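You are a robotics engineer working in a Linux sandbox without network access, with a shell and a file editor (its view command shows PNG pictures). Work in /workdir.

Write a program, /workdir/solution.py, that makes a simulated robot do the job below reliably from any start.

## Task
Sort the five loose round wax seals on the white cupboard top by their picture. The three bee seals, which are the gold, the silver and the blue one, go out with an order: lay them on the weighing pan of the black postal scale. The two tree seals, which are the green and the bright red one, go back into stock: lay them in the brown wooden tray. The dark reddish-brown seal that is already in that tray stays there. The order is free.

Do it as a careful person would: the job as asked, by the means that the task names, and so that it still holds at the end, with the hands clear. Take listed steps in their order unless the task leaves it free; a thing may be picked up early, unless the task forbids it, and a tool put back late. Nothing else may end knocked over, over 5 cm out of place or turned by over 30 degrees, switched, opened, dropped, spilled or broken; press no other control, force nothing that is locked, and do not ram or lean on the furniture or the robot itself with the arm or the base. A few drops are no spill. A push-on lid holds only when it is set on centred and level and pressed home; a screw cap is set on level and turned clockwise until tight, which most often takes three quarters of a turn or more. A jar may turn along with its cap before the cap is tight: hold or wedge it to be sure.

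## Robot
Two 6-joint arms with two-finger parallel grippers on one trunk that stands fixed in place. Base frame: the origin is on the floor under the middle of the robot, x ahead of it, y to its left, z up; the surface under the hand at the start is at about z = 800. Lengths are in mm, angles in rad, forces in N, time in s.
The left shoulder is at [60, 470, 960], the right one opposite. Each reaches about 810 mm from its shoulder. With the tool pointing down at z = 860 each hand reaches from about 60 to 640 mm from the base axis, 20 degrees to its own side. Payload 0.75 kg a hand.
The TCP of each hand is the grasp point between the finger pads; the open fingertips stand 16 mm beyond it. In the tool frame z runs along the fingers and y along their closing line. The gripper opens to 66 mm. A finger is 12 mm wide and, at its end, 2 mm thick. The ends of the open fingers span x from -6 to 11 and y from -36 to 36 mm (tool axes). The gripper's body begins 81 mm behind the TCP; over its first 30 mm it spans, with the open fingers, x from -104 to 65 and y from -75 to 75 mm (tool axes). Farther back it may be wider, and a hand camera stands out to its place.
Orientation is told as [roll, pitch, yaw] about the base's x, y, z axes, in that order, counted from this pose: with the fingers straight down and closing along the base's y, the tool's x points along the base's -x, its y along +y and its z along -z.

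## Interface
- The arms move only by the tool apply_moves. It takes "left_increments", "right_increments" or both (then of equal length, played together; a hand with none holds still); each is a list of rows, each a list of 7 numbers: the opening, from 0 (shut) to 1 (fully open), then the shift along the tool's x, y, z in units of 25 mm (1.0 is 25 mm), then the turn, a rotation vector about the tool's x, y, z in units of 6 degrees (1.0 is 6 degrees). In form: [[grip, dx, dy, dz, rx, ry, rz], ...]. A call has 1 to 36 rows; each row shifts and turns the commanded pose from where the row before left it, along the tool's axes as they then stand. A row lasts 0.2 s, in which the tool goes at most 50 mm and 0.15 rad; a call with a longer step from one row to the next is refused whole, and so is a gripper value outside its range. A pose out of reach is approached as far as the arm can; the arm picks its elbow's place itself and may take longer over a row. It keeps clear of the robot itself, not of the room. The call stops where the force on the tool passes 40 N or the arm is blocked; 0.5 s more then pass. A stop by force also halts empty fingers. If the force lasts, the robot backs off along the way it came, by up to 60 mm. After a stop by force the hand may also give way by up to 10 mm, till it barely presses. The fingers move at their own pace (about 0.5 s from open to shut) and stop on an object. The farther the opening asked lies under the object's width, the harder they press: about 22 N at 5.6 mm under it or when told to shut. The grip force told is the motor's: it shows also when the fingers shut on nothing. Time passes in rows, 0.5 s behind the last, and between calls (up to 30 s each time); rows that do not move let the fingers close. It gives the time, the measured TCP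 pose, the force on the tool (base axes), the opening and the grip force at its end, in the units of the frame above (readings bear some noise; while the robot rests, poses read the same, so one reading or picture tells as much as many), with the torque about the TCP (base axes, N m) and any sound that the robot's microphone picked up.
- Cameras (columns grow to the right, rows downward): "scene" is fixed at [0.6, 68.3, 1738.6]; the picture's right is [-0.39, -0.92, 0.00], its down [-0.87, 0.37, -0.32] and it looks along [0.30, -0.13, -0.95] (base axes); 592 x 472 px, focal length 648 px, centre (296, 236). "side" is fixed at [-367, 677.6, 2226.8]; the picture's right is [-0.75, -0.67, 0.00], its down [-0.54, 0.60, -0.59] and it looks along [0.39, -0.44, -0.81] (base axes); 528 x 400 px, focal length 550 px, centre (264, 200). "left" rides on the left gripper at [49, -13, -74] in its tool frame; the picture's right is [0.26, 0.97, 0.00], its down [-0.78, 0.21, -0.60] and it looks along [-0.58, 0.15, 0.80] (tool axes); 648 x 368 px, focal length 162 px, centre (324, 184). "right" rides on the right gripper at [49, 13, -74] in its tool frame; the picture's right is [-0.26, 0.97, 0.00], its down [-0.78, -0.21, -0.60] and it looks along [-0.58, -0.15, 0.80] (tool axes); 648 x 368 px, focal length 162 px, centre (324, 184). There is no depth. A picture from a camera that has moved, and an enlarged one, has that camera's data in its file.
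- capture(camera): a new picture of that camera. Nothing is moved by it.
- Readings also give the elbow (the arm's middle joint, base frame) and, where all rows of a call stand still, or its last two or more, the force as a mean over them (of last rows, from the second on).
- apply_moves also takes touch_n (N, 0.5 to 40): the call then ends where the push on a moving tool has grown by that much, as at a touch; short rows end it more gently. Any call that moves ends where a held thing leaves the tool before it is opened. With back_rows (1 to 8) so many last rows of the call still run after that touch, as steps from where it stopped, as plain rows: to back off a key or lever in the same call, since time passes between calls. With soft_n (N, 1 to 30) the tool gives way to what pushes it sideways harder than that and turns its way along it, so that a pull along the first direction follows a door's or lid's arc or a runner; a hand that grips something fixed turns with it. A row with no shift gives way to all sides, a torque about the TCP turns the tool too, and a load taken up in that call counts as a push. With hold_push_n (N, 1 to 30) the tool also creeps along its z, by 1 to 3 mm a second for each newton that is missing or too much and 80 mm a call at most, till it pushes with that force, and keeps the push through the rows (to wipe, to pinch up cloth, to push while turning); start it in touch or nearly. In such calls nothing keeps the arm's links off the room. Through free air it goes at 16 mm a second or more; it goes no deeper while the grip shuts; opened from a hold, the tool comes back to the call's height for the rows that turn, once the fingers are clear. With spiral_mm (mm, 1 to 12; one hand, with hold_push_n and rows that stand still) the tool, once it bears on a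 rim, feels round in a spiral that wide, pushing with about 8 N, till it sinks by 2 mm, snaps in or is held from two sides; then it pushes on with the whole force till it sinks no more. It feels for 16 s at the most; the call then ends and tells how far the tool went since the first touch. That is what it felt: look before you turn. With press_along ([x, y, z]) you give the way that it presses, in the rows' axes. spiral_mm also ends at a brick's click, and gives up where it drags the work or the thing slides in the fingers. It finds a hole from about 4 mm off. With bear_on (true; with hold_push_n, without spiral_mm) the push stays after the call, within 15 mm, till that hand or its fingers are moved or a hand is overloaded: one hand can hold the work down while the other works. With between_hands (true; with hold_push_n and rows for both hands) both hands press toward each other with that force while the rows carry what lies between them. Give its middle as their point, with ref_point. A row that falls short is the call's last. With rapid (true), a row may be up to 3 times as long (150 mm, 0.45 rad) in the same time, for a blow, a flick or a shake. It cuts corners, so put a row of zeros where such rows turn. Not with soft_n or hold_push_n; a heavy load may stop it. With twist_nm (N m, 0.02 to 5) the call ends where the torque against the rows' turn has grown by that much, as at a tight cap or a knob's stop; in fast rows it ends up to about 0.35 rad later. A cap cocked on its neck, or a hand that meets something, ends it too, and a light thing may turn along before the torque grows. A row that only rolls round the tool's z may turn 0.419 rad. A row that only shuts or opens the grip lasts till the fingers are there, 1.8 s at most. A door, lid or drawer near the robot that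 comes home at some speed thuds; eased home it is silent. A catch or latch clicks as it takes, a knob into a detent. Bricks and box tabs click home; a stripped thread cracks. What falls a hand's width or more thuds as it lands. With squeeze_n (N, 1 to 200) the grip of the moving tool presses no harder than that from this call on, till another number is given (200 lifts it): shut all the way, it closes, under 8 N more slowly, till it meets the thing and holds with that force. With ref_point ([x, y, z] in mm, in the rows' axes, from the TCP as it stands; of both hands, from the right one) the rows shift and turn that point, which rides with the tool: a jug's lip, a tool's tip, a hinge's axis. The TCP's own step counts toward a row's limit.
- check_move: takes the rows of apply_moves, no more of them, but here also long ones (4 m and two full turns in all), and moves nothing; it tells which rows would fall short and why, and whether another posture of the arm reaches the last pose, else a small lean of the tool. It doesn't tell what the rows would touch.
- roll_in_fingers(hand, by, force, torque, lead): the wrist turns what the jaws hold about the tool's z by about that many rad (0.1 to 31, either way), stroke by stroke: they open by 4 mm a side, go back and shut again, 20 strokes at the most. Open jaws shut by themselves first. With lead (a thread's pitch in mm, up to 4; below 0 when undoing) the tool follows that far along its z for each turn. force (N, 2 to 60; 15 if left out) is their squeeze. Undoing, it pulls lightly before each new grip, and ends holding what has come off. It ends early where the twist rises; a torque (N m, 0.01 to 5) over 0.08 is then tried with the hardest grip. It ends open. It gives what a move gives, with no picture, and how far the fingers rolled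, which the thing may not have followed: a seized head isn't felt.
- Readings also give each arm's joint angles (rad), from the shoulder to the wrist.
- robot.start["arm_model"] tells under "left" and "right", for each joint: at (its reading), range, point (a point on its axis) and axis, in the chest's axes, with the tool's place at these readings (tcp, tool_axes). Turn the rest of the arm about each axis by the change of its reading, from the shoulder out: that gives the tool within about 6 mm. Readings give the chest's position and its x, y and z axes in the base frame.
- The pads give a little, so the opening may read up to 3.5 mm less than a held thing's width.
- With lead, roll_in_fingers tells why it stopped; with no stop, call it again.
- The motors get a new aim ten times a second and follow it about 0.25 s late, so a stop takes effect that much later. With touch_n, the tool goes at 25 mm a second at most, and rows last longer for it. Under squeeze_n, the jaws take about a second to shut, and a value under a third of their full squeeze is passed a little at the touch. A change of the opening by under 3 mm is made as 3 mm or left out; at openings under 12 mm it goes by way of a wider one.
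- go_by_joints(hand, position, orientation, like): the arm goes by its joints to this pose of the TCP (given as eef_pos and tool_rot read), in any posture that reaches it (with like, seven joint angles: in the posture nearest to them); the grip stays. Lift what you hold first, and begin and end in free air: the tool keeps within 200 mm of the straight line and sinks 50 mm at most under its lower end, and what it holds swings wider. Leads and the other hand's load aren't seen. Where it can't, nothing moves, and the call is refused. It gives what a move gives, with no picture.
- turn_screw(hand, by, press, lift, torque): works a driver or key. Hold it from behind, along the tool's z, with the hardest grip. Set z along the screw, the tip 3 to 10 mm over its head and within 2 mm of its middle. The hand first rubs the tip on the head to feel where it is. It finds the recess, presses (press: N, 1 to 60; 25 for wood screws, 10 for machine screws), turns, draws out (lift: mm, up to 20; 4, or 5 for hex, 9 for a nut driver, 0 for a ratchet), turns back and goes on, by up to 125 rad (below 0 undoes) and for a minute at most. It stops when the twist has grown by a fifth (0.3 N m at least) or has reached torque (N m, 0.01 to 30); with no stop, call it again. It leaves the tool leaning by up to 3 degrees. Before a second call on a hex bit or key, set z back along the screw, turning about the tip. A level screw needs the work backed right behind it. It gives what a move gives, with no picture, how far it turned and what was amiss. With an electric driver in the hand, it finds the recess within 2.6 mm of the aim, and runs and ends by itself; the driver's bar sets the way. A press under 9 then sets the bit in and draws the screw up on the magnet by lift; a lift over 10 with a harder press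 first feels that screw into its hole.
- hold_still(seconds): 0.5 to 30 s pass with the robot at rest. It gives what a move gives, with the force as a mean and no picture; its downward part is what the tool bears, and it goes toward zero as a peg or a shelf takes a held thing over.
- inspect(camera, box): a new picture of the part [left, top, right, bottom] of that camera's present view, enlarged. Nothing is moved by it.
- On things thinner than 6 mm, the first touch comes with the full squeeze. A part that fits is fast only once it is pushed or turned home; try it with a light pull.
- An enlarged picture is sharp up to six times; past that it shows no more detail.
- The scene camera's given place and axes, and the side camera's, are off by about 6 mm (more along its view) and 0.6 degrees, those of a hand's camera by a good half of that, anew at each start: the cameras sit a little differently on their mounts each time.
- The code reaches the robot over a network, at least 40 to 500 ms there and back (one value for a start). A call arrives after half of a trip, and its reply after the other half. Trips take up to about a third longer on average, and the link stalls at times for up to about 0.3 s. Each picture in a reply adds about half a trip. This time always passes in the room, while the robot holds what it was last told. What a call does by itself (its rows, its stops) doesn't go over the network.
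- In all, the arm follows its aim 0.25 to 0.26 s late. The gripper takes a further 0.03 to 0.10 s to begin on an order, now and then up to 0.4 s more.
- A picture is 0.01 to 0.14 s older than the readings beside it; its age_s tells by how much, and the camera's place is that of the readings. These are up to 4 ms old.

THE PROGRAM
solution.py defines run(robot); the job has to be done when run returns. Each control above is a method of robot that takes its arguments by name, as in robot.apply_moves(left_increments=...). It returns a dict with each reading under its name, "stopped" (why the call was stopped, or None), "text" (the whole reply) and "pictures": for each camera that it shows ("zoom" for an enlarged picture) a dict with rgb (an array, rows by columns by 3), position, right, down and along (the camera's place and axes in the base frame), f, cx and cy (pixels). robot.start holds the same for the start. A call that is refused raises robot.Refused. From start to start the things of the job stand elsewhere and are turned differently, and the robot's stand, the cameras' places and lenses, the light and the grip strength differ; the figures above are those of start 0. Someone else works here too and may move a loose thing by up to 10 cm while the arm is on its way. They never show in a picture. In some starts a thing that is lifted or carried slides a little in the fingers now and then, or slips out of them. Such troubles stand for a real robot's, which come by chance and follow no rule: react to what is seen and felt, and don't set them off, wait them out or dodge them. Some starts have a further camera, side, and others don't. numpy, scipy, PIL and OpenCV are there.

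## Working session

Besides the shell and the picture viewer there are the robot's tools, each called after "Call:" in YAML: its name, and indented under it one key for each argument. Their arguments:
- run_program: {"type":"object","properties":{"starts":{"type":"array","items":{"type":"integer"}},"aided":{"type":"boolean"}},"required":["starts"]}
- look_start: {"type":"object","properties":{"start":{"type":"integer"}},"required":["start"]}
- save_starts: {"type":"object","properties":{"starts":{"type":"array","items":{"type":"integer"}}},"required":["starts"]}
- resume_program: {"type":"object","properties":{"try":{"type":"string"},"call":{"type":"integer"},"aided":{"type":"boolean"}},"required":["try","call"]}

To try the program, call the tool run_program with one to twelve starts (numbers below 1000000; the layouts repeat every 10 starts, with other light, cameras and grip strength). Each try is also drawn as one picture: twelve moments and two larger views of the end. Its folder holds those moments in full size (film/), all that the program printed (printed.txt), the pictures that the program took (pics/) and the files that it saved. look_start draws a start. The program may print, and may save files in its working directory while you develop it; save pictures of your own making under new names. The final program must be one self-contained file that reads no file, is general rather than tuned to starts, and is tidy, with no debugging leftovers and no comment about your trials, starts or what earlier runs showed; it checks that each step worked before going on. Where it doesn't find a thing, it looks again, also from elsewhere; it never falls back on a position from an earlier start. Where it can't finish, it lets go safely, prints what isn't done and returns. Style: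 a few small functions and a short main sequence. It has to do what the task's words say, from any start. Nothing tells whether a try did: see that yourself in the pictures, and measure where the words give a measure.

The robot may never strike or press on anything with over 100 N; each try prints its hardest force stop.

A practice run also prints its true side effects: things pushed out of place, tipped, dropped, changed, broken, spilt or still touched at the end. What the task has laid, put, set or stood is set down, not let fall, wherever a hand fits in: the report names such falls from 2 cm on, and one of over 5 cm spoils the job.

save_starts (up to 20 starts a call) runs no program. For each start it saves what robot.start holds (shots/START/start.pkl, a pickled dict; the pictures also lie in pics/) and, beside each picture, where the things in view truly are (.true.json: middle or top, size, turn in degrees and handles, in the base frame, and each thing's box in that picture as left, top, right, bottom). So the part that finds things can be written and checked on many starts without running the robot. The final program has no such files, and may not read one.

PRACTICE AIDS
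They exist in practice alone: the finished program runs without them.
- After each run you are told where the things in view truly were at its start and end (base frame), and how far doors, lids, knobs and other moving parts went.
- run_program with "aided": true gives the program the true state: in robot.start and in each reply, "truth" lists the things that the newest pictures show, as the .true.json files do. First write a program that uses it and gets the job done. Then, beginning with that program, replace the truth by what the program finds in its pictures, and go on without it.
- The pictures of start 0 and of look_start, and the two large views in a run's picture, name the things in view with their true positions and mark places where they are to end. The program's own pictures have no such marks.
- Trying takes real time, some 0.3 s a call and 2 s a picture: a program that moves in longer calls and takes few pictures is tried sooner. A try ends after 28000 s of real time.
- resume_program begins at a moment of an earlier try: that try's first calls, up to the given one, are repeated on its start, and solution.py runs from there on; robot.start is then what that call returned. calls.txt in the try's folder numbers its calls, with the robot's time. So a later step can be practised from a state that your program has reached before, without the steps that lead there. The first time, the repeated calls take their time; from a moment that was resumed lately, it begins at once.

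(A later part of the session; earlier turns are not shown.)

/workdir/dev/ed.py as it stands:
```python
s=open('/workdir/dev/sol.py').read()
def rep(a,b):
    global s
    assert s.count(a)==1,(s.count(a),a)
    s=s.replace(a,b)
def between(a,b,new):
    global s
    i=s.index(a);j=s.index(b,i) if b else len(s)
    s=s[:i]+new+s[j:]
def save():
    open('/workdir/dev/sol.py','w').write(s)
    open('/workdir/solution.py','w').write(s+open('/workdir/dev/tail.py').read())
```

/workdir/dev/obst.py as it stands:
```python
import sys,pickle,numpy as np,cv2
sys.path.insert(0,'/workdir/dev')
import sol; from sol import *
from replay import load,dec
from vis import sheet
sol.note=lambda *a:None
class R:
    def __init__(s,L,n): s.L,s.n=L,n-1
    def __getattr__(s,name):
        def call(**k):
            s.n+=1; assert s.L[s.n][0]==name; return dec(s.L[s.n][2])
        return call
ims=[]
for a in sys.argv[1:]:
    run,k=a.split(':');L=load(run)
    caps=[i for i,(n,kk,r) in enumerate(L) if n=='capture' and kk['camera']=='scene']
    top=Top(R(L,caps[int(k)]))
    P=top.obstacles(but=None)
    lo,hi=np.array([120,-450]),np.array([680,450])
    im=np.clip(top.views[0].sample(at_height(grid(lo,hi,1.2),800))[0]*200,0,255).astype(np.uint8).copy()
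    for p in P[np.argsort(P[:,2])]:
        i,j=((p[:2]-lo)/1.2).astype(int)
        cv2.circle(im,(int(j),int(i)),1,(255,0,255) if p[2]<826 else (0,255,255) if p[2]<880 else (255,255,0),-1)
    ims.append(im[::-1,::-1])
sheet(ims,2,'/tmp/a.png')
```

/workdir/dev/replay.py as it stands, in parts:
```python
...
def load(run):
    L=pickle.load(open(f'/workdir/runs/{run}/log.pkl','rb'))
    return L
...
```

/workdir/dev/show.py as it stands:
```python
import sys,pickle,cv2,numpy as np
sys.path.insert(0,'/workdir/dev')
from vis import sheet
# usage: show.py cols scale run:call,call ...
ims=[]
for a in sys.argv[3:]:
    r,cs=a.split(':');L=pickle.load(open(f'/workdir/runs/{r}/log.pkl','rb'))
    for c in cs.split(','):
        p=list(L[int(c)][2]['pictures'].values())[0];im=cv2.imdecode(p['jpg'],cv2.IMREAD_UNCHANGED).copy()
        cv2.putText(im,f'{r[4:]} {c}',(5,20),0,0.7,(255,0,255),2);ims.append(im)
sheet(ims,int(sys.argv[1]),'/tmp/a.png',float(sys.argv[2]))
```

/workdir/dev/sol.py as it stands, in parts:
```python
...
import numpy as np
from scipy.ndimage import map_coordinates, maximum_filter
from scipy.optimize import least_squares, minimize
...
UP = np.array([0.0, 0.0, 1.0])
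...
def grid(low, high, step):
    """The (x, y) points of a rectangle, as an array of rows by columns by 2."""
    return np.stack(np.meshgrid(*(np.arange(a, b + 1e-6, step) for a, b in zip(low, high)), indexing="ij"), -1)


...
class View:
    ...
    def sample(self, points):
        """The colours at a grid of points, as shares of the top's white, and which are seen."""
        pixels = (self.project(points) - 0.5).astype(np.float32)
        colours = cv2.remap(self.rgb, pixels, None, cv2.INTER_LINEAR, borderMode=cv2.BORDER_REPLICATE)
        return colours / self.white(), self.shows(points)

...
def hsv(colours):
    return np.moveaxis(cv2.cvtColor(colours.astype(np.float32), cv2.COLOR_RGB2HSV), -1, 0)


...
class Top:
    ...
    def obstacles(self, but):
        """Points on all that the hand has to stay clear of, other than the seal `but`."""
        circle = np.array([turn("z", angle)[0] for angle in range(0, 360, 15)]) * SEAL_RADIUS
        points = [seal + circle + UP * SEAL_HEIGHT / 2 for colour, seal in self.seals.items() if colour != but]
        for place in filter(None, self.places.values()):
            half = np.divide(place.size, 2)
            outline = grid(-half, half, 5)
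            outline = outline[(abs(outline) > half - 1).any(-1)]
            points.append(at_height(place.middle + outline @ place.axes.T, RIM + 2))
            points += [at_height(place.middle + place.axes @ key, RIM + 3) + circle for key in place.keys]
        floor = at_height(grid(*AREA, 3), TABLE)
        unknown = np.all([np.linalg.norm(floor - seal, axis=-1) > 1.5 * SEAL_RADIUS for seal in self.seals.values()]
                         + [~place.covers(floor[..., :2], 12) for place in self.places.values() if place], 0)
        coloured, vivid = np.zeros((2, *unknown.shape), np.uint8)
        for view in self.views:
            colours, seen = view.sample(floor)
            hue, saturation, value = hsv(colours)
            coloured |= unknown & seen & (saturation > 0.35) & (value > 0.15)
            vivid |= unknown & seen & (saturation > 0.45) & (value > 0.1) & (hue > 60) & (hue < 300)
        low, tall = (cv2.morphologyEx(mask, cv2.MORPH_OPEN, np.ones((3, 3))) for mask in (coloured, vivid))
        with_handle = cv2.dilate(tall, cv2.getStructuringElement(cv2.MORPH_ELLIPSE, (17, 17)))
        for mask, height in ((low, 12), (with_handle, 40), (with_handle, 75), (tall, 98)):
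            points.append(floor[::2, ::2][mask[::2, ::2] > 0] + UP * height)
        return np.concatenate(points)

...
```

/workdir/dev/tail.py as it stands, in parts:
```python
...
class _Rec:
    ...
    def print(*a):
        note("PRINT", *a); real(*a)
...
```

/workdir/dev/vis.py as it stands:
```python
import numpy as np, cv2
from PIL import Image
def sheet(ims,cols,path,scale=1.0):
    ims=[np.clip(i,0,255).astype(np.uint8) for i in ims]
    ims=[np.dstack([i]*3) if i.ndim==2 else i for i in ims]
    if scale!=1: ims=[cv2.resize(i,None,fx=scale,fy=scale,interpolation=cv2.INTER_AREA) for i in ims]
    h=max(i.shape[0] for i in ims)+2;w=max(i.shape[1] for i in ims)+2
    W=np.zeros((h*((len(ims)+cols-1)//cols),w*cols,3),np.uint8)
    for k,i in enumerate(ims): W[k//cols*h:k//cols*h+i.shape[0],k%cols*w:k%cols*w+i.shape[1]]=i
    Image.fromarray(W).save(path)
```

View /tmp/a.png

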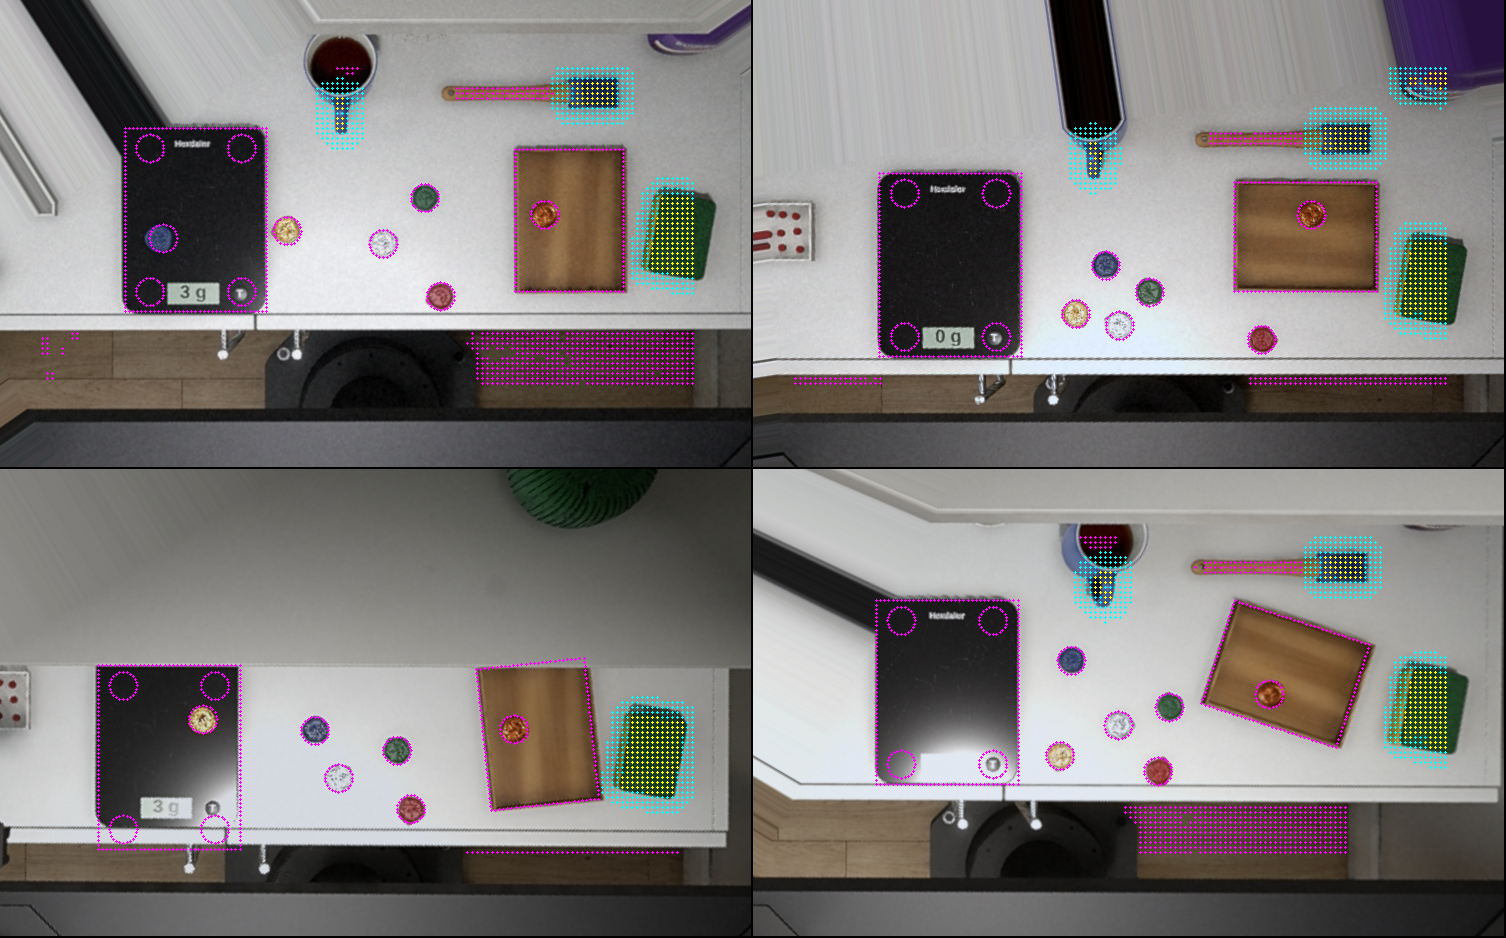

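```bash
cd /workdir && python - <<'EOF'
import json,glob
for s in range(10):
    seen={}
    for f in glob.glob(f'shots/{s}/pics/*.true.json'):
        T=json.load(open(f))
        T=T if isinstance(T,list) else T.get('things',T)
        for t in T:
            if 'seal' not in t['name']: seen[t['name']]=({k:v for k,v in t.items() if k in('centre','middle','top','size','turn')})
    print(s,{k:v for k,v in seen.items() if any(w in k for w in('sponge','mug','brush'))} if s else seen)
EOF
python dev/rep.py 'place|=====' 008_start8 | head -30
```

```text
0 {'postal scale pan': {'top': [378.0, 170.0, 818.0], 'size': [146.0, 140.0]}, 'postal scale': {'centre': [360.0, 170.0, 809.0], 'size': [170.0, 220.0, 18.0]}, 'postal scale tare button': {'centre': [274.0, 115.0, 819.0]}, 'wax pellet': {'centre': [381.0, 373.0, 805.0], 'size': [10.0, 10.0, 5.0]}, 'mug': {'centre': [515.0, -5.0, 847.0], 'size': [116.0, 78.0, 95.0]}}
1 {'mug': {'centre': [565.0, 45.0, 847.0], 'size': [116.0, 78.0, 95.0]}, 'sponge': {'centre': [390.0, -350.0, 816.0]}}
2 {'paste brush': {'centre': [510.0, -180.0, 806.0], 'size': [206.0, 36.0, 11.0]}, 'sponge': {'centre': [340.0, -350.0, 816.0]}, 'mug': {'centre': [515.0, 45.0, 847.0], 'size': [116.0, 78.0, 95.0]}}
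3 {'mug': {'centre': [515.0, 45.0, 847.0], 'size': [116.0, 78.0, 95.0]}, 'paste brush': {'centre': [510.0, -180.0, 806.0], 'size': [206.0, 36.0, 11.0]}, 'sponge': {'centre': [340.0, -350.0, 816.0]}}
4 {'paste brush': {'centre': [510.0, -180.0, 806.0], 'size': [206.0, 36.0, 11.0]}, 'mug': {'centre': [515.0, 45.0, 847.0], 'size': [116.0, 78.0, 95.0]}, 'sponge': {'centre': [340.0, -350.0, 816.0]}}
5 {'mug': {'centre': [565.0, 45.0, 847.0], 'size': [116.0, 78.0, 95.0]}}
6 {'paste brush': {'centre': [510.0, -180.0, 806.0], 'size': [206.0, 36.0, 11.0]}, 'mug': {'centre': [515.0, 45.0, 847.0], 'size': [116.0, 78.0, 95.0]}, 'sponge': {'centre': [340.0, -350.0, 816.0]}}
7 {'sponge': {'centre': [390.0, -350.0, 816.0]}, 'paste brush': {'centre': [560.0, -180.0, 806.0], 'size': [206.0, 36.0, 11.0]}, 'mug': {'centre': [565.0, 45.0, 847.0], 'size': [116.0, 78.0, 95.0]}}
8 {'mug': {'centre': [515.0, 95.0, 847.0], 'size': [116.0, 78.0, 95.0]}, 'paste brush': {'centre': [510.0, -130.0, 806.0], 'size': [206.0, 36.0, 11.0]}, 'sponge': {'centre': [340.0, -300.0, 816.0]}}
9 {'mug': {'centre': [565.0, 45.0, 847.0], 'size': [116.0, 78.0, 95.0]}, 'sponge': {'centre': [390.0, -350.0, 816.0]}, 'paste brush': {'centre': [560.0, -180.0, 806.0], 'size': [206.0, 36.0, 11.0]}}
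======= 008_start8
8 place left 0.48 [334. 250.] 0.00
8 place right 0.82 [ 362. -196.] 6.00
15 place left 0.74 [360. 250.] 0.00
15 place right 0.96 [ 362. -194.] 6.00
15 ===== gold
40 place left 0.48 [334. 248.] 0.00
40 place right 0.82 [ 362. -196.] 6.00
43 place left 0.88 [360. 250.] 0.00
43 place right 1.02 [ 362. -194.] 6.00
43 ===== silver
62 place left 0.48 [334. 248.] 0.00
62 place right 0.82 [ 362. -194.] 6.00
65 place left 0.91 [360. 250.] 0.00
65 place right 1.01 [ 362. -194.] 6.00
65 ===== blue
92 place left 0.48 [334. 248.] 0.00
92 place right 0.82 [ 362. -196.] 6.00
101 place left 0.48 [334. 248.] 0.00
101 place right 1.45 [ 362. -194.] 6.00
101 ===== green
127 place left 0.48 [334. 248.] 0.00
127 place right 0.82 [ 362. -196.] 6.00
130 place left 0.62 [334. 248.] 0.00
130 place right 1.37 [ 362. -196.] 6.00
130 ===== red
157 place left 0.48 [334. 248.] 0.00
157 place right 0.82 [ 362. -196.] 6.00
160 place left 0.96 [360. 248.] 0.00
160 place right 0.99 [ 362. -196.] 6.00
```

```bash
cd /workdir && cat > /tmp/e.py <<'EOF'
import sys; sys.path.insert(0,'dev')
from ed import *
between('        coloured, vivid = np.zeros','        return np.concatenate(points)','''        samples = [(hsv(colours), unknown & seen) for colours, seen in (view.sample(floor) for view in self.views)]
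        for (low, high), least, border, height in CLUTTER:
            mask = np.any([free & (h >= low) & (h <= high) & (s > least) & (v > 0.12) for (h, s, v), free in samples], 0)
            mask = distance_transform_edt(~binary_opening(mask, np.ones((3, 3))), 3) <= border
            points.append(floor[::2, ::2][mask[::2, ::2]] + UP * height)
''')
rep('from scipy.ndimage import map_coordinates, maximum_filter','from scipy.ndimage import binary_dilation, binary_opening, map_coordinates, maximum_filter')
rep('''            mask = distance_transform_edt(~binary_opening(mask, np.ones((3, 3))), 3) <= border
''','''            mask = binary_dilation(binary_opening(mask, np.ones((3, 3))), np.hypot(*grid((-24, -24), (24, 24), 3).T) <= border)
''')
rep('''DRIFT = ''','''CLUTTER = [((0, 360), 0.35, 0, 12),      # hues, least saturation, border and height of: the brush,
           ((60, 300), 0.45, 24, 35),    # the sponge,
           ((180, 300), 0.45, 24, 75),   # the mug's handle
           ((180, 300), 0.45, 0, 98)]    # and the mug
DRIFT = ''')
save()
EOF
python /tmp/e.py; cd dev;  python obst.py 008_start5:3 007_start0:0 006_start1:2 007_start2:0
```

```text
(no output)
```

View /tmp/a.png

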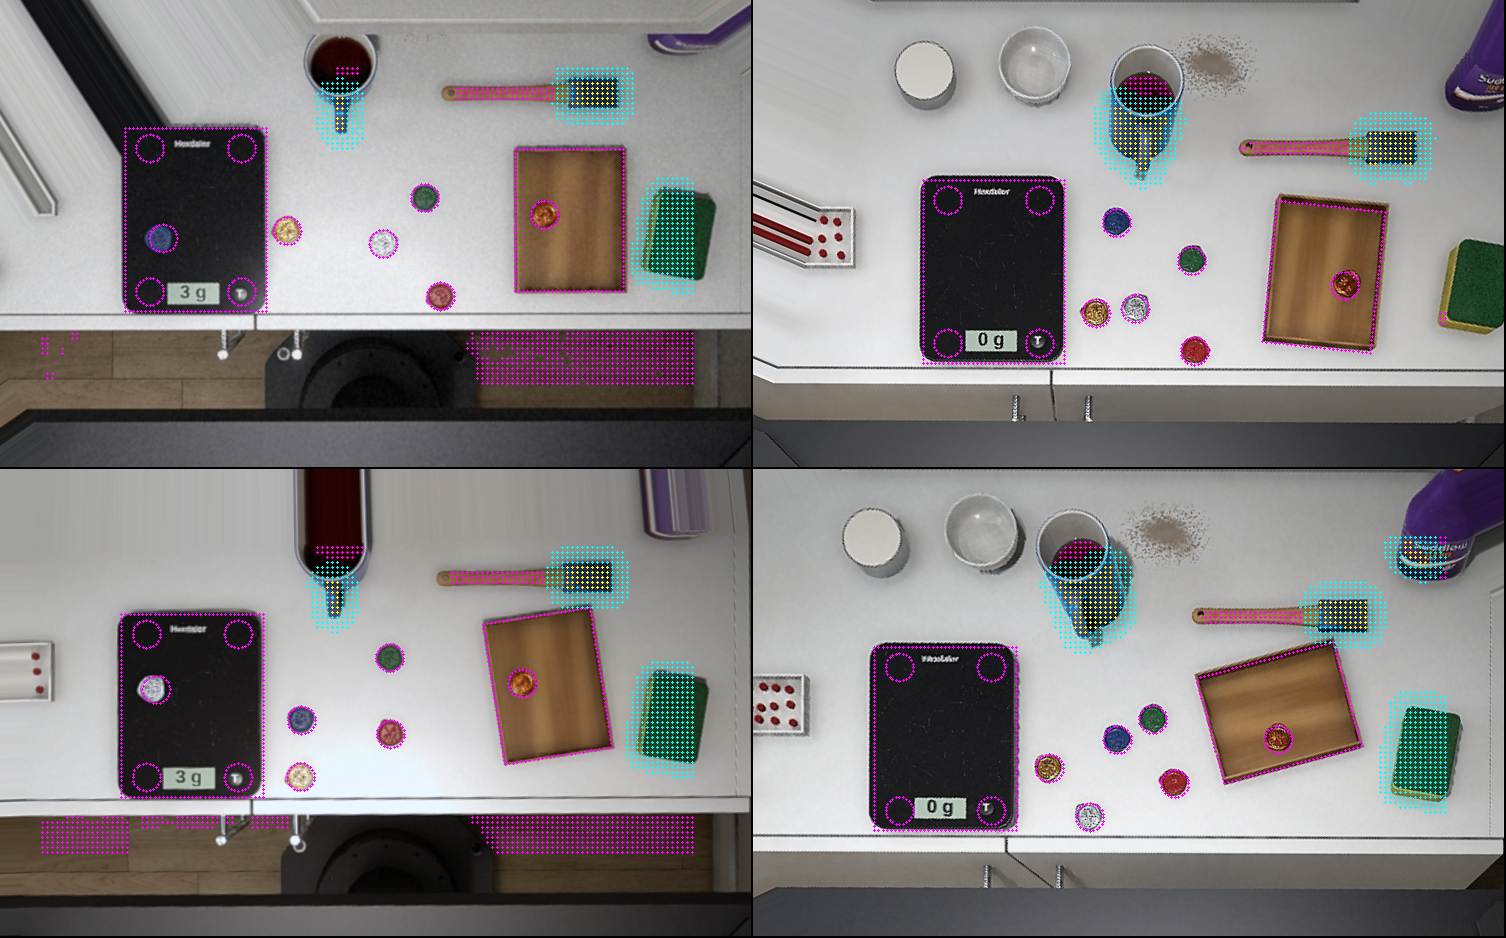

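Call:
run_program:
  starts: [4,6,9,5]
  aided: true

```text
start 4: the program ran to its end; ended at 312 s after 194 calls; force stops 0; side effects: none; picture: runs/009_start4/film.png
truly, at the start (base frame, mm): bee wax seal middle [266.0, 100.0, 802.0], turned 58.0 degrees; postal scale pan top [378.0, 220.0, 818.0], turned -90.0 degrees; bee wax seal middle [311.0, 31.0, 802.0], turned 70.0 degrees; bee wax seal middle [350.0, 48.0, 802.0], turned -2.0 degrees; tree wax seal middle [286.0, -11.0, 802.0], turned 70.0 degrees; wax seal tray top [389.0, -170.0, 803.0], turned -176.0 degrees; tree wax seal middle [373.0, -57.0, 802.0], turned -9.0 degrees; wax seal tray middle [389.0, -170.0, 809.0], turned -176.0 degrees; tree wax seal middle [383.0, -199.0, 805.0], turned 24.0 degrees; postal scale tare button middle [274.0, 165.0, 819.0], slid to -0.0 (shut 0.0, open 2.0); postal scale middle [360.0, 220.0, 809.0], turned -90.0 degrees; paste brush middle [510.0, -180.0, 806.0], turned -90.0 degrees; mug middle [515.0, 45.0, 847.0], turned 180.0 degrees; sponge middle [340.0, -350.0, 816.0]; spray bottle trigger middle [580.0, -319.0, 980.0], turned to -0.0 degrees (shut 0.0, open 20.0); wax pellet middle [379.0, 401.0, 805.0], turned -39.0 degrees
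truly, at the end (base frame, mm): bee wax seal middle [383.0, 226.0, 820.0], turned 54.0 degrees; postal scale pan top [377.0, 220.0, 818.0], turned -90.0 degrees; bee wax seal middle [341.0, 180.0, 820.0], turned 68.0 degrees; bee wax seal middle [343.0, 262.0, 820.0], turned 5.0 degrees; tree wax seal middle [331.0, -158.0, 805.0], turned 10.0 degrees; wax seal tray top [389.0, -169.0, 803.0], turned -176.0 degrees; tree wax seal middle [412.0, -156.0, 805.0], turned -5.0 degrees; bee seal die middle [300.0, 510.0, 844.0], turned -90.0 degrees; wax pellet middle [383.0, 442.0, 805.0], turned -73.0 degrees; wax pellet middle [381.0, 423.0, 805.0], turned -56.0 degrees; sponge middle [340.0, -350.0, 816.0]; wax pellet middle [379.0, 401.0, 805.0], turned -39.0 degrees; wax pellet middle [397.0, 439.0, 805.0], turned -5.0 degrees; wax pellet middle [399.0, 424.0, 805.0], turned 12.0 degrees; wax pellet tray middle [400.0, 430.0, 806.0], turned -90.0 degrees; wax pellet middle [401.0, 404.0, 805.0], turned 29.0 degrees
truly, parts that move: postal scale tare button slides from 0 (shut) to 2 (open) mm: -0 at the start, -0 to -0 on the way, -0 at the end; spray bottle trigger turns from 0 (shut) to 20 (open) degrees: -0 at the start, -0 to -0 on the way, -0 at the end; right supply cupboard door turns from 0 (shut) to 108 (open) degrees: 0 at the start, 0 to 0 on the way, 0 at the end
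The gold seal needs another try: it does not lie flat between the fingers.
All five seals are sorted.

start 6: the program ran to its end; ended at 230 s after 175 calls; force stops 0; side effects: none; picture: runs/009_start6/film.png
truly, at the start (base frame, mm): bee wax seal middle [285.0, 96.0, 802.0], turned -128.0 degrees; postal scale pan top [378.0, 220.0, 818.0], turned -90.0 degrees; bee wax seal middle [268.0, 48.0, 802.0], turned 1.0 degrees; bee wax seal middle [358.0, 78.0, 802.0], turned 34.0 degrees; tree wax seal middle [295.0, -28.0, 802.0], turned -14.0 degrees; wax seal tray top [344.0, -206.0, 803.0], turned -94.0 degrees; tree wax seal middle [340.0, -50.0, 802.0], turned -41.0 degrees; wax seal tray middle [344.0, -206.0, 809.0], turned -94.0 degrees; tree wax seal middle [372.0, -217.0, 805.0], turned 106.0 degrees; postal scale middle [360.0, 220.0, 809.0], turned -90.0 degrees; postal scale tare button middle [274.0, 165.0, 819.0], slid to -0.0 (shut 0.0, open 2.0); paste brush middle [510.0, -180.0, 806.0], turned -90.0 degrees; mug middle [515.0, 45.0, 847.0], turned 180.0 degrees; wax pellet tray middle [400.0, 430.0, 806.0], turned -90.0 degrees; sponge middle [340.0, -350.0, 816.0]; bee seal die middle [300.0, 510.0, 844.0], turned -90.0 degrees
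truly, at the end (base frame, mm): bee wax seal middle [384.0, 177.0, 820.0], turned -131.0 degrees; postal scale pan top [378.0, 220.0, 818.0], turned -90.0 degrees; bee wax seal middle [340.0, 264.0, 820.0], turned 8.0 degrees; bee wax seal middle [341.0, 199.0, 820.0], turned 30.0 degrees; tree wax seal middle [360.0, -160.0, 805.0], turned -1.0 degrees; wax seal tray top [343.0, -206.0, 803.0], turned -94.0 degrees; tree wax seal middle [323.0, -229.0, 805.0], turned -45.0 degrees; bee seal die middle [300.0, 510.0, 844.0], turned -90.0 degrees; sponge middle [340.0, -350.0, 816.0]; wax pellet middle [379.0, 401.0, 805.0], turned -39.0 degrees; wax pellet tray middle [400.0, 430.0, 806.0], turned -90.0 degrees; stone tile middle [310.0, 620.0, 804.0], turned -90.0 degrees; wax warmer switch middle [439.0, 560.0, 822.0], turned to 8.0 degrees (shut 8.0, open -8.0); melting spoon middle [500.0, 618.0, 852.0], turned -90.0 degrees; wax warmer middle [487.0, 603.0, 826.0], turned -90.0 degrees; postal scale middle [360.0, 220.0, 809.0], turned -90.0 degrees
truly, parts that move: postal scale tare button slides from 0 (shut) to 2 (open) mm: -0 at the start, -0 to -0 on the way, -0 at the end; wax warmer switch turns from 8 (shut) to -8 (open) degrees: 8 at the start, 8 to 8 on the way, 8 at the end; right supply cupboard door turns from 0 (shut) to 108 (open) degrees: 0 at the start, 0 to 0 on the way, 0 at the end; left supply cupboard door turns from 0 (shut) to 108 (open) degrees: 0 at the start, 0 to 0 on the way, 0 at the end
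All five seals are sorted.

start 9: the program ran to its end; ended at 239 s after 178 calls; force stops 0; side effects: none; picture: runs/009_start9/film.png
truly, at the start (base frame, mm): bee wax seal middle [336.0, 82.0, 802.0], turned 3.0 degrees; postal scale pan top [428.0, 220.0, 818.0], turned -90.0 degrees; bee wax seal middle [353.0, -2.0, 802.0], turned 129.0 degrees; bee wax seal middle [407.0, 28.0, 802.0], turned -130.0 degrees; tree wax seal middle [318.0, -97.0, 802.0], turned -15.0 degrees; wax seal tray top [441.0, -171.0, 803.0], turned 0.0 degrees; tree wax seal middle [453.0, -38.0, 802.0], turned -46.0 degrees; postal scale tare button middle [324.0, 165.0, 819.0], slid to -0.0 (shut 0.0, open 2.0); postal scale middle [410.0, 220.0, 809.0], turned -90.0 degrees; tree wax seal middle [450.0, -142.0, 805.0], turned -160.0 degrees; wax seal tray middle [441.0, -171.0, 809.0], turned 0.0 degrees; mug middle [565.0, 45.0, 847.0], turned 180.0 degrees; sponge middle [390.0, -350.0, 816.0]; paste brush middle [560.0, -180.0, 806.0], turned -90.0 degrees; wax pellet tray middle [450.0, 430.0, 806.0], turned -90.0 degrees; dye dish middle [645.0, 170.0, 815.0], turned -90.0 degrees
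truly, at the end (base frame, mm): bee wax seal middle [429.0, 180.0, 820.0], turned 3.0 degrees; postal scale pan top [428.0, 220.0, 818.0], turned -90.0 degrees; bee wax seal middle [429.0, 264.0, 820.0], turned 126.0 degrees; bee wax seal middle [387.0, 208.0, 820.0], turned -136.0 degrees; tree wax seal middle [487.0, -177.0, 805.0], turned -43.0 degrees; wax seal tray top [439.0, -172.0, 803.0], turned 0.0 degrees; tree wax seal middle [415.0, -184.0, 805.0], turned -31.0 degrees; bee seal die middle [350.0, 510.0, 844.0], turned -90.0 degrees; sponge middle [390.0, -350.0, 816.0]; wax pellet tray middle [450.0, 430.0, 806.0], turned -90.0 degrees; stone tile middle [360.0, 620.0, 804.0], turned -90.0 degrees; wax warmer switch middle [489.0, 560.0, 822.0], turned to 8.0 degrees (shut 8.0, open -8.0); postal scale middle [410.0, 220.0, 809.0], turned -90.0 degrees; wax warmer middle [537.0, 603.0, 826.0], turned -90.0 degrees; postal scale tare button middle [324.0, 165.0, 819.0], slid to -0.0 (shut 0.0, open 2.0); spray bottle middle [630.0, -350.0, 912.0], turned -90.0 degrees
truly, parts that move: postal scale tare button slides from 0 (shut) to 2 (open) mm: -0 at the start, -0 to -0 on the way, -0 at the end; wax warmer switch turns from 8 (shut) to -8 (open) degrees: 8 at the start, 8 to 8 on the way, 8 at the end; spray bottle trigger turns from 0 (shut) to 20 (open) degrees: -0 at the start, -0 to -0 on the way, -0 at the end; right supply cupboard door turns from 0 (shut) to 108 (open) degrees: 0 at the start, 0 to 0 on the way, 0 at the end; left supply cupboard door turns from 0 (shut) to 108 (open) degrees: 0 at the start, 0 to 0 on the way, 0 at the end
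All five seals are sorted.

start 5: the program ran to its end; ended at 301 s after 189 calls; force stops 0; side effects: none; picture: runs/009_start5/film.png
truly, at the start (base frame, mm): bee wax seal middle [346.0, 47.0, 802.0], turned -43.0 degrees; postal scale pan top [428.0, 220.0, 818.0], turned -90.0 degrees; bee wax seal middle [376.0, -4.0, 802.0], turned -31.0 degrees; bee wax seal middle [414.0, 44.0, 802.0], turned 8.0 degrees; tree wax seal middle [318.0, -72.0, 802.0], turned -145.0 degrees; wax seal tray top [408.0, -225.0, 803.0], turned 0.0 degrees; tree wax seal middle [436.0, -54.0, 802.0], turned -83.0 degrees; postal scale tare button middle [324.0, 165.0, 819.0], slid to -0.0 (shut 0.0, open 2.0); postal scale middle [410.0, 220.0, 809.0], turned -90.0 degrees; wax pellet middle [451.0, 404.0, 805.0], turned 29.0 degrees; mug middle [565.0, 45.0, 847.0], turned 180.0 degrees; wax pellet middle [431.0, 423.0, 805.0], turned -56.0 degrees; wax pellet middle [449.0, 424.0, 805.0], turned 12.0 degrees; tree wax seal middle [416.0, -196.0, 805.0], turned -160.0 degrees; wax pellet tray middle [450.0, 430.0, 806.0], turned -90.0 degrees; wax pellet middle [433.0, 442.0, 805.0], turned -73.0 degrees
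truly, at the end (base frame, mm): bee wax seal middle [387.0, 180.0, 820.0], turned -44.0 degrees; postal scale pan top [428.0, 220.0, 818.0], turned -90.0 degrees; bee wax seal middle [433.0, 264.0, 820.0], turned -33.0 degrees; bee wax seal middle [433.0, 216.0, 820.0], turned -21.0 degrees; tree wax seal middle [446.0, -269.0, 805.0], turned -77.0 degrees; wax seal tray top [410.0, -228.0, 803.0], turned 1.0 degrees; tree wax seal middle [388.0, -244.0, 805.0], turned -83.0 degrees; bee seal die middle [350.0, 510.0, 844.0], turned -90.0 degrees; sponge middle [390.0, -350.0, 816.0]; wax pellet tray middle [450.0, 430.0, 806.0], turned -90.0 degrees; stone tile middle [360.0, 620.0, 804.0], turned -90.0 degrees; postal scale middle [410.0, 220.0, 809.0], turned -90.0 degrees; wax seal tray middle [410.0, -228.0, 809.0], turned 1.0 degrees; postal scale tare button middle [324.0, 165.0, 819.0], slid to -0.0 (shut 0.0, open 2.0); spray bottle trigger middle [630.0, -319.0, 980.0], turned to -0.0 degrees (shut 0.0, open 20.0); tree wax seal middle [418.0, -198.0, 805.0], turned -160.0 degrees
truly, parts that move: postal scale tare button slides from 0 (shut) to 2 (open) mm: -0 at the start, -0 to -0 on the way, -0 at the end; spray bottle trigger turns from 0 (shut) to 20 (open) degrees: -0 at the start, -0 to -0 on the way, -0 at the end; right supply cupboard door turns from 0 (shut) to 108 (open) degrees: 0 at the start, 0 to 0 on the way, 0 at the end
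The blue seal needs another try: it is not where it was.
All five seals are sorted.
```

```bash
cd /workdir; python dev/rep.py 'TRUE|PRINT|=====|at touch|gripped|set down|grasp|spot|cpu' 009_start4 009_start6 009_start9 009_start5
```

```text
======= 009_start4
13 ===== gold
13 grasp (7.58 8.83 162.75 True -71.52 0)
13 spot (16.45 20.11 [376.5 179.5 818. ])
26 at touch -0.54 [ 0.6  0.4 -0.9]
27 gripped 39.40
28 PRINT The gold seal needs another try: it does not lie flat between the fingers.
31    TRUE bee wax seal [262.  98. 802.] tilt 0
37 ===== silver
37 grasp (10.50 11.19 84.75 0 -120.94 0)
37 spot (16.46 19.07 [334.5 179.5 818. ])
50 at touch 0.17 [-0.7  0.2  0. ]
51 gripped 30.60
58 set down 1.31 [ 0.  -0.5 -1.3]
63    TRUE bee wax seal [341. 180. 820.] tilt 0
69 ===== blue
69 grasp (12.00 11.00 79.34 0 -56.24 0)
69 spot (16.40 18.26 [334.5 263.5 818. ])
83 at touch -1.45 [ 0.6  0.1 -1.8]
84 gripped 30.10
90 set down 1.61 [-0.3  0.2 -1.6]
95    TRUE bee wax seal [343. 262. 820.] tilt 0
103 ===== green
103 grasp (12.00 10.99 80.11 0 53.86 0)
103 spot (16.22 18.00 [ 402.9 -156.2  803. ])
116 at touch -2.85 [-0.6 -0.3 -2.4]
117 gripped 30.60
124 set down -0.53 [0.6 0.2 0.5]
129    TRUE tree wax seal [ 412. -156.  805.] tilt 0
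135 ===== red
135 grasp (12.00 13.00 83.08 False 64.87 0)
135 spot (15.52 19.33 [ 326.  -160.2  803. ])
147 at touch -0.94 [ 0.1 -1.2 -0.3]
148 gripped 31.40
155 set down -0.26 [0.4 0.1 0.3]
160    TRUE tree wax seal [ 331. -158.  805.] tilt 0
166 ===== gold
166 grasp (7.75 11.00 164.38 True -72.10 0)
166 spot (16.14 16.72 [376.5 228.5 818. ])
179 at touch -1.97 [ 0.6 -0.  -2.3]
180 gripped 31.20
186 set down 2.01 [-0.6  0.  -2. ]
191    TRUE bee wax seal [383. 226. 820.] tilt 0
194 PRINT All five seals are sorted.
194 cpu 25.67
======= 009_start6
13 ===== gold
13 grasp (11.75 10.75 159.63 False -69.81 0)
13 spot (16.43 20.00 [372.5 185.5 818. ])
25 at touch -0.38 [ 0.   0.1 -0.6]
26 gripped 31.20
34 set down -1.05 [-1.3  0.2  1.1]
39    TRUE bee wax seal [384. 177. 820.] tilt 0
45 ===== silver
45 grasp (10.75 13.00 128.66 False -14.63 0)
45 spot (16.33 17.50 [326.5 271.5 818. ])
58 at touch -1.00 [-0.7 -0.5 -1.4]
59 gripped 30.60
67 set down -2.10 [-0.7 -0.2  2.1]
72    TRUE bee wax seal [340. 264. 820.] tilt 0
78 ===== blue
78 grasp (11.75 11.00 105.81 0 -43.46 0)
78 spot (16.28 16.95 [326.5 206.5 818. ])
91 at touch -0.94 [-0.9 -0.1 -1.1]
92 gripped 30.40
99 set down -1.14 [-0.1 -0.1  1.1]
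104    TRUE bee wax seal [341. 199. 820.] tilt 0
114 ===== green
114 grasp (11.00 11.79 87.64 0 18.45 0)
114 spot (16.24 16.17 [ 308.1 -217.5  803. ])
128 at touch -3.27 [ 0.3  1.7 -2.8]
129 gripped 30.40
135 set down 1.01 [-0.9 -0.1 -1. ]
140    TRUE tree wax seal [ 324. -229.  805.] tilt 0
146 ===== red
146 grasp (12.00 13.00 88.33 False 63.99 0)
146 spot (16.24 19.17 [ 345.3 -150.9  803. ])
159 at touch -2.73 [-0.2  1.7 -2.2]
160 gripped 30.40
167 set down 0.67 [-0.5 -0.8 -0.7]
172    TRUE tree wax seal [ 360. -160.  805.] tilt 0
175 PRINT All five seals are sorted.
175 cpu 21.76
======= 009_start9
13 ===== gold
13 grasp (12.00 13.00 125.50 False -55.26 0)
13 spot (16.45 17.52 [424.5 177.5 818. ])
26 at touch -0.10 [ 0.   0.6 -0.4]
27 gripped 30.40
35 set down -0.90 [-0.2 -0.6  0.9]
40    TRUE bee wax seal [429. 180. 820.] tilt 0
46 ===== silver
46 grasp (12.00 13.00 36.07 False -58.65 0)
46 spot (16.44 19.52 [422.5 261.5 818. ])
58 at touch 0.16 [ 0.1  1.  -0. ]
59 gripped 30.60
67 set down -1.21 [-0.9  0.1  1.2]
72    TRUE bee wax seal [429. 264. 820.] tilt 0
82 ===== blue
82 grasp (11.75 10.78 32.31 0 -62.45 0)
82 spot (16.14 16.89 [380.5 205.5 818. ])
94 at touch 1.07 [1.5 0.2 0.8]
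95 gripped 30.40
102 set down -0.76 [ 0.6 -0.6  0.8]
107    TRUE bee wax seal [387. 208. 820.] tilt 0
113 ===== green
113 grasp (10.50 9.87 35.32 0 48.06 6)
113 spot (16.16 16.50 [ 412.5 -182.5  803. ])
126 at touch 0.12 [ 0.5 -0.7  0.4]
127 gripped 31.50
134 set down -0.05 [-0.2 -1.1  0. ]
139    TRUE tree wax seal [ 416. -184.  805.] tilt 0
149 ===== red
149 grasp (11.00 11.34 137.08 False 15.80 0)
149 spot (16.03 17.02 [ 480.5 -177.5  803. ])
161 at touch 0.87 [-0.5  0.4  1.1]
162 gripped 30.40
170 set down -0.00 [-0.9  0.3  0. ]
175    TRUE tree wax seal [ 487. -177.  805.] tilt 0
178 PRINT All five seals are sorted.
178 cpu 21.71
======= 009_start5
15 ===== gold
15 grasp (12.00 13.00 77.14 False -55.78 0)
15 spot (16.46 18.83 [392.5 173.5 818. ])
27 at touch -0.86 [ 1.1  0.7 -1.2]
28 gripped 30.20
36 set down 0.05 [ 0.6  0.1 -0. ]
41    TRUE bee wax seal [387. 180. 820.] tilt 0
47 ===== silver
47 grasp (11.20 12.23 29.55 0 -56.15 3)
47 spot (16.41 18.46 [436.5 257.5 818. ])
60 at touch -0.11 [-0.6 -0.7 -0.5]
61 gripped 30.40
68 set down 0.47 [-0.8  0.2 -0.5]
73    TRUE bee wax seal [433. 264. 820.] tilt 0
79 ===== blue
79 grasp (11.50 11.13 36.15 0 -70.18 0)
79 spot (15.58 16.84 [436.5 201.5 818. ])
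84 PRINT The blue seal needs another try: it is not where it was.
84    TRUE bee wax seal [455.  82. 802.] tilt 0
97 ===== green
97 grasp (12.00 13.00 37.74 0 47.07 0)
97 spot (16.22 17.34 [ 390.5 -242.5  803. ])
109 at touch 2.66 [-0.4 -1.2  2.9]
110 gripped 30.80
118 set down -1.61 [-0.5  0.5  1.6]
123    TRUE tree wax seal [ 387. -243.  805.] tilt 0
129 ===== red
129 grasp (11.00 13.00 116.76 False 16.00 0)
129 spot (11.97 12.71 [ 448.5 -265.5  803. ])
141 at touch 0.07 [-0.2  1.7  0.5]
142 gripped 31.70
150 set down -1.96 [-0.9  0.3  2. ]
155    TRUE tree wax seal [ 446. -269.  805.] tilt 0
160    TRUE wax seal tray [ 410. -228.  809.] tilt 0
160    TRUE tree wax seal [ 418. -198.  805.] tilt 0
161 ===== blue
161 grasp (9.50 10.07 69.44 0 -54.40 9)
161 spot (15.55 16.16 [436.5 208.5 818. ])
173 at touch 0.31 [ 0.6  0.2 -0.3]
174 gripped 30.20
181 set down -0.90 [0.2 0.7 0.9]
186    TRUE bee wax seal [433. 216. 820.] tilt 0
189 PRINT All five seals are sorted.
189 cpu 25.13
```

View /workdir/runs/009_start4/film.png

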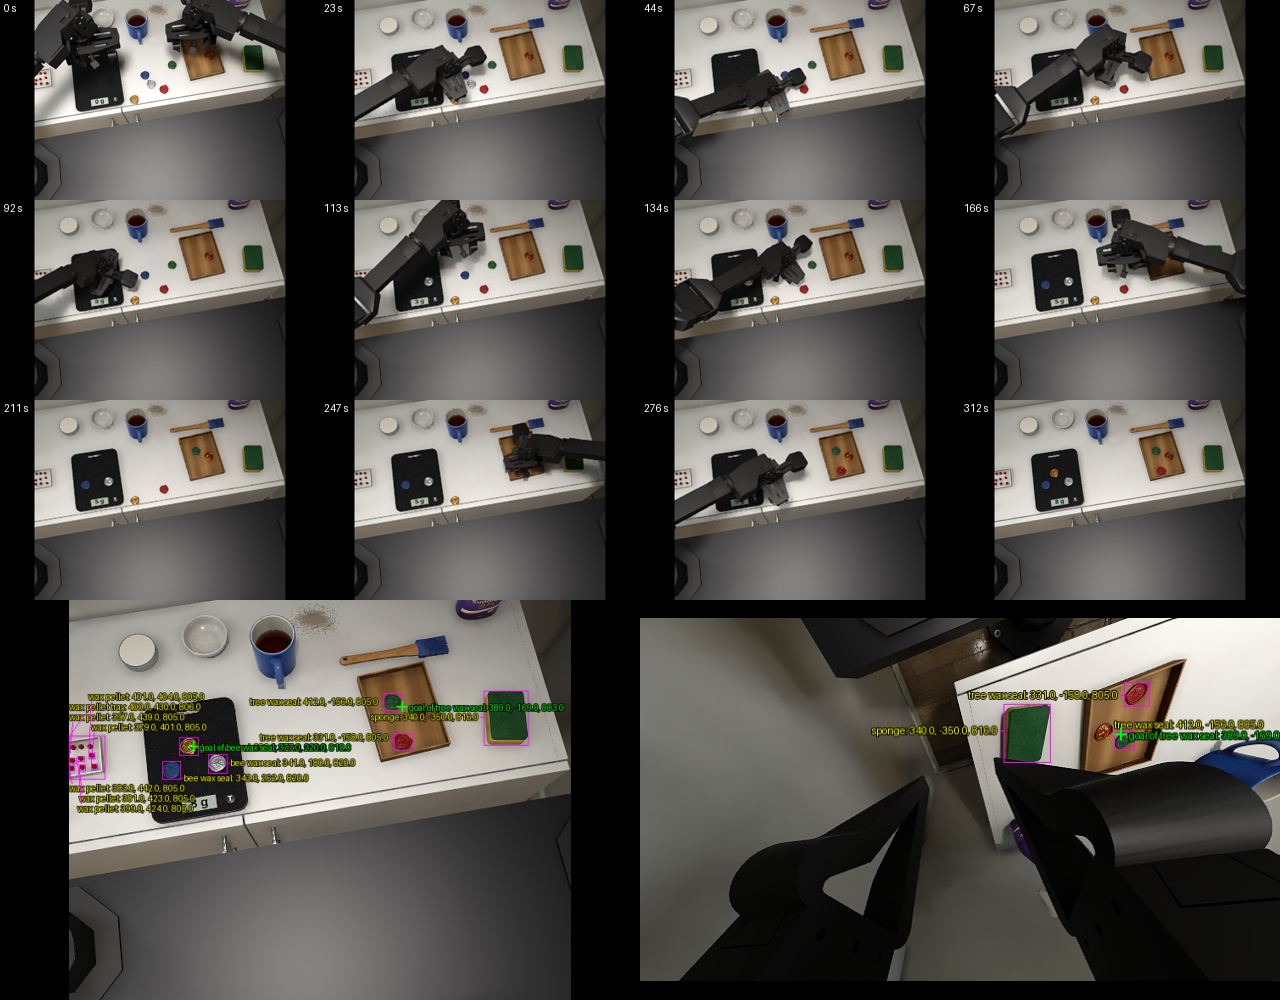

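```bash
cd /workdir && python dev/rep.py '.' 009_start4 | sed -n '/13 grasp/,/^30 /p;/166 grasp/,/^183 /p' | cut -c1-175; grep -E '^\[(2[3-8]|17[6-9]|18[01])\] drive' runs/009_start4/trace.txt | sed 's/.*tilt/tilt/'; python dev/show.py 2 1 009_start4:26,179
```

```text
13 grasp (7.58 8.83 162.75 True -71.52 0)
13 spot (16.45 20.11 [376.5 179.5 818. ])
14 drive left 23.30 cmd [273.2  98.1 947.6] read [272.7  98.  938.5] true [259.5 101.4 941. ] tilt [ 1.3 -0.1] F [8.7, -17.0, 0.7] w 49.90 None
15 drive left 25.10 cmd [273.2  98.1 907.6] read [273.2  96.7 914.5] true [259.9 100.2 917. ] tilt [-0.8  0.1] F [0.8, -3.1, 6.7] w 49.90 None
16 locate left ['gold', 'silver', 'green', 'red'] 4 1.95 [-8.5  5.8  1.6] [-1.6  3.6 -0.9] sd [1.6 1.2 1.5 0.5 0.7 0.3]
17 drive left 27.90 cmd [268.4  95.7 845.4] read [270.8  94.8 850.6] true [262.3 100.6 852.2] tilt [-0.7  0.1] F [2.7, -2.7, 5.5] w 49.90 None
18 locate left ['gold', 'silver'] 2 0.20 [-8.3  6.7  2.3] [-1.6  3.6 -0.8] sd [1.  1.  1.7 0.6 0.8 0.6]
19 drive left 30.30 cmd [266.1  96.1 813.1] read [268.9  93.8 819.5] true [260.7 100.5 821.9] tilt [-0.8  0.1] F [2.3, -2.8, 6.5] w 49.90 None
20 locate left ['gold'] 1 0.01 [-8.7  6.6  2.3] [-1.6  3.6 -0.8] sd [0.9 1.  2.2 0.7 0.9 1.3]
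21 drive left 32.50 cmd [266.   97.8 796.6] read [268.7  94.8 804.2] true [260.  101.4 806.6] tilt [-0.9  0.5] F [2.0, -2.3, 5.4] w 49.90 None
22 drive left 33.80 cmd [266.   97.9 794.1] read [268.6  94.9 801.5] true [259.9 101.5 803.9] tilt [-0.7  0.5] F [1.7, -1.1, 5.2] w 49.90 None
23 drive left 35.20 cmd [266.   97.9 791.6] read [268.6  94.6 799.1] true [259.9 101.2 801.5] tilt [-0.9  0.5] F [1.9, -1.1, 4.8] w 49.90 None
24 drive left 36.50 cmd [266.1  98.1 789.1] read [268.7  94.6 797.2] true [260.  101.2 799.6] tilt [-0.9  0.5] F [0.6, -1.6, 9.9] w 49.90 None
25 drive left 37.90 cmd [266.1  98.4 786.6] read [268.9  94.5 797.1] true [260.2 101.2 799.5] tilt [-1.   0.5] F [-0.1, -2.1, 12.7] w 49.80 None
26 locate left ['gold'] 1 0.01 [-9.2  7.   2.2] [-1.6  3.6 -0.8] sd [1.  1.4 2.6 0.8 0.9 1.7]
26 at touch -0.54 [ 0.6  0.4 -0.9]
27 drive left 44.40 cmd [266.1  98.4 786.6] read [267.8  94.1 797.3] true [258.6 101.1 800. ] tilt [-0.9  0.7] F [-4.4, 1.9, 14.8] w 39.40 None
27 gripped 39.40
28 drive left 46.90 cmd [266.1  98.4 786.6] read [264.3  92.6 797.5] true [255.1  99.7 800.3] tilt [-0.9  0.4] F [2.1, -5.2, 0.8] w 49.60 None
28 PRINT The gold seal needs another try: it does not lie flat between the fingers.
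29 drive left 49.90 cmd [266.1  98.4 950. ] read [264.6  99.4 937.4] true [255.4 106.4 940.1] tilt [2.1 0.1] F [-0.5, -0.5, -9.0] w 49.60 None
30 drive left 53.60 cmd [ 280.  460. 1030.] read [ 278.5  459.4 1023.7] true [ 269.4  466.4 1026.5] tilt [ 4.5 -2.1] F [2.6, -1.0, -7.1] w 49.60 None
166 grasp (7.75 11.00 164.38 True -72.10 0)
166 spot (16.14 16.72 [376.5 228.5 818. ])
167 drive left 273.90 cmd [266.2  97.2 948.4] read [266.8  94.4 940. ] true [256.6  97.1 941.6] tilt [1.1 0. ] F [9.8, -18.1, 0.9] w 50.10 None
168 drive left 275.60 cmd [266.2  97.2 908.4] read [267.2  93.3 917. ] true [257.   96.1 918.7] tilt [-1.   0.2] F [0.1, -2.6, 5.4] w 50.10 None
169 locate left ['silver', 'gold', 'green', 'red'] 4 6.99 [-9.3  7.1  0.5] [-1.7  3.1 -0.8] sd [1.  0.8 1.  0.2 0.4 0.1]
170 drive left 278.70 cmd [265.3  92.9 846.5] read [267.4  89.1 855.3] true [258.1  96.2 855.8] tilt [-0.8  0.5] F [2.2, -2.3, 5.5] w 50.10 None
171 locate left ['gold'] 1 0.01 [-9.2  6.7  0.5] [-1.7  3.1 -0.8] sd [0.9 0.9 1.8 0.4 0.5 1.1]
172 drive left 281.10 cmd [263.2  97.4 810.8] read [265.5  91.6 819.1] true [256.3  98.3 819.7] tilt [-0.8  0.3] F [1.1, -1.8, 5.6] w 50.10 None
173 locate left ['gold'] 1 0.02 [-8.7  6.2  0.6] [-1.7  3.1 -0.8] sd [0.9 1.1 2.3 0.5 0.6 1.6]
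174 drive left 283.00 cmd [262.3 100.2 796.5] read [264.4  93.7 803.6] true [255.7  99.9 804.2] tilt [-0.9  0.3] F [0.4, -2.6, 5.8] w 50.10 None
175 drive left 284.30 cmd [262.5 100.3 794. ] read [264.6  93.8 800.9] true [255.9 100.  801.5] tilt [-0.9  0.3] F [0.8, -1.9, 5.8] w 50.10 None
176 drive left 285.70 cmd [262.5 100.3 791.5] read [264.5  93.8 798.8] true [255.8 100.  799.4] tilt [-0.9  0.3] F [2.0, -2.2, 6.5] w 50.10 None
177 drive left 287.10 cmd [262.6 100.3 789. ] read [264.8  94.1 797.4] true [256.  100.3 798. ] tilt [-0.9  0.4] F [1.1, -2.4, 9.3] w 49.90 None
178 drive left 288.40 cmd [262.6 100.1 786.5] read [264.9  94.1 797.4] true [256.1 100.3 798. ] tilt [-0.9  0.4] F [-0.1, -1.8, 14.0] w 49.90 None
179 locate left ['gold'] 1 0.00 [-8.7  6.2  0.6] [-1.7  3.1 -0.8] sd [1.  1.4 2.7 0.6 0.7 2. ]
179 at touch -1.97 [ 0.6 -0.  -2.3]
180 drive left 290.60 cmd [262.6 100.1 786.5] read [264.   93.7 797.5] true [255.2  99.8 800.1] tilt [-1.   0.5] F [-0.8, -5.2, 16.0] w 31.20 None
180 gripped 31.20
181 drive left 293.00 cmd [264.   93.7 845.4] read [263.1  97.3 833.4] true [254.4 103.4 836. ] tilt [0.8 0.5] F [0.9, 1.9, -9.7] w 31.20 None
182 drive left 295.90 cmd [385.2 222.3 845.4] read [382.2 220.7 838.9] true [373.5 226.9 841.5] tilt [ 0.8 -0.6] F [4.0, -4.2, -3.3] w 31.20 None
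183 drive left 298.00 cmd [385.2 222.3 820.4] read [387.  216.8 827.9] true [378.3 223.  830.5] tilt [-1.   0.1] F [1.8, -1.4, 5.3] w 31.20 None
tilt [-0.9  0.5] F [1.9, -1.1, 4.8] w 49.90 None
tilt [-0.9  0.5] F [0.6, -1.6, 9.9] w 49.90 None
tilt [-1.   0.5] F [-0.1, -2.1, 12.7] w 49.80 None
tilt [-0.9  0.7] F [-4.4, 1.9, 14.8] w 39.40 None
tilt [-0.9  0.4] F [2.1, -5.2, 0.8] w 49.60 None
tilt [-0.9  0.3] F [2.0, -2.2, 6.5] w 50.10 None
tilt [-0.9  0.4] F [1.1, -2.4, 9.3] w 49.90 None
tilt [-0.9  0.4] F [-0.1, -1.8, 14.0] w 49.90 None
tilt [-1.   0.5] F [-0.8, -5.2, 16.0] w 31.20 None
tilt [0.8 0.5] F [0.9, 1.9, -9.7] w 31.20 None
```

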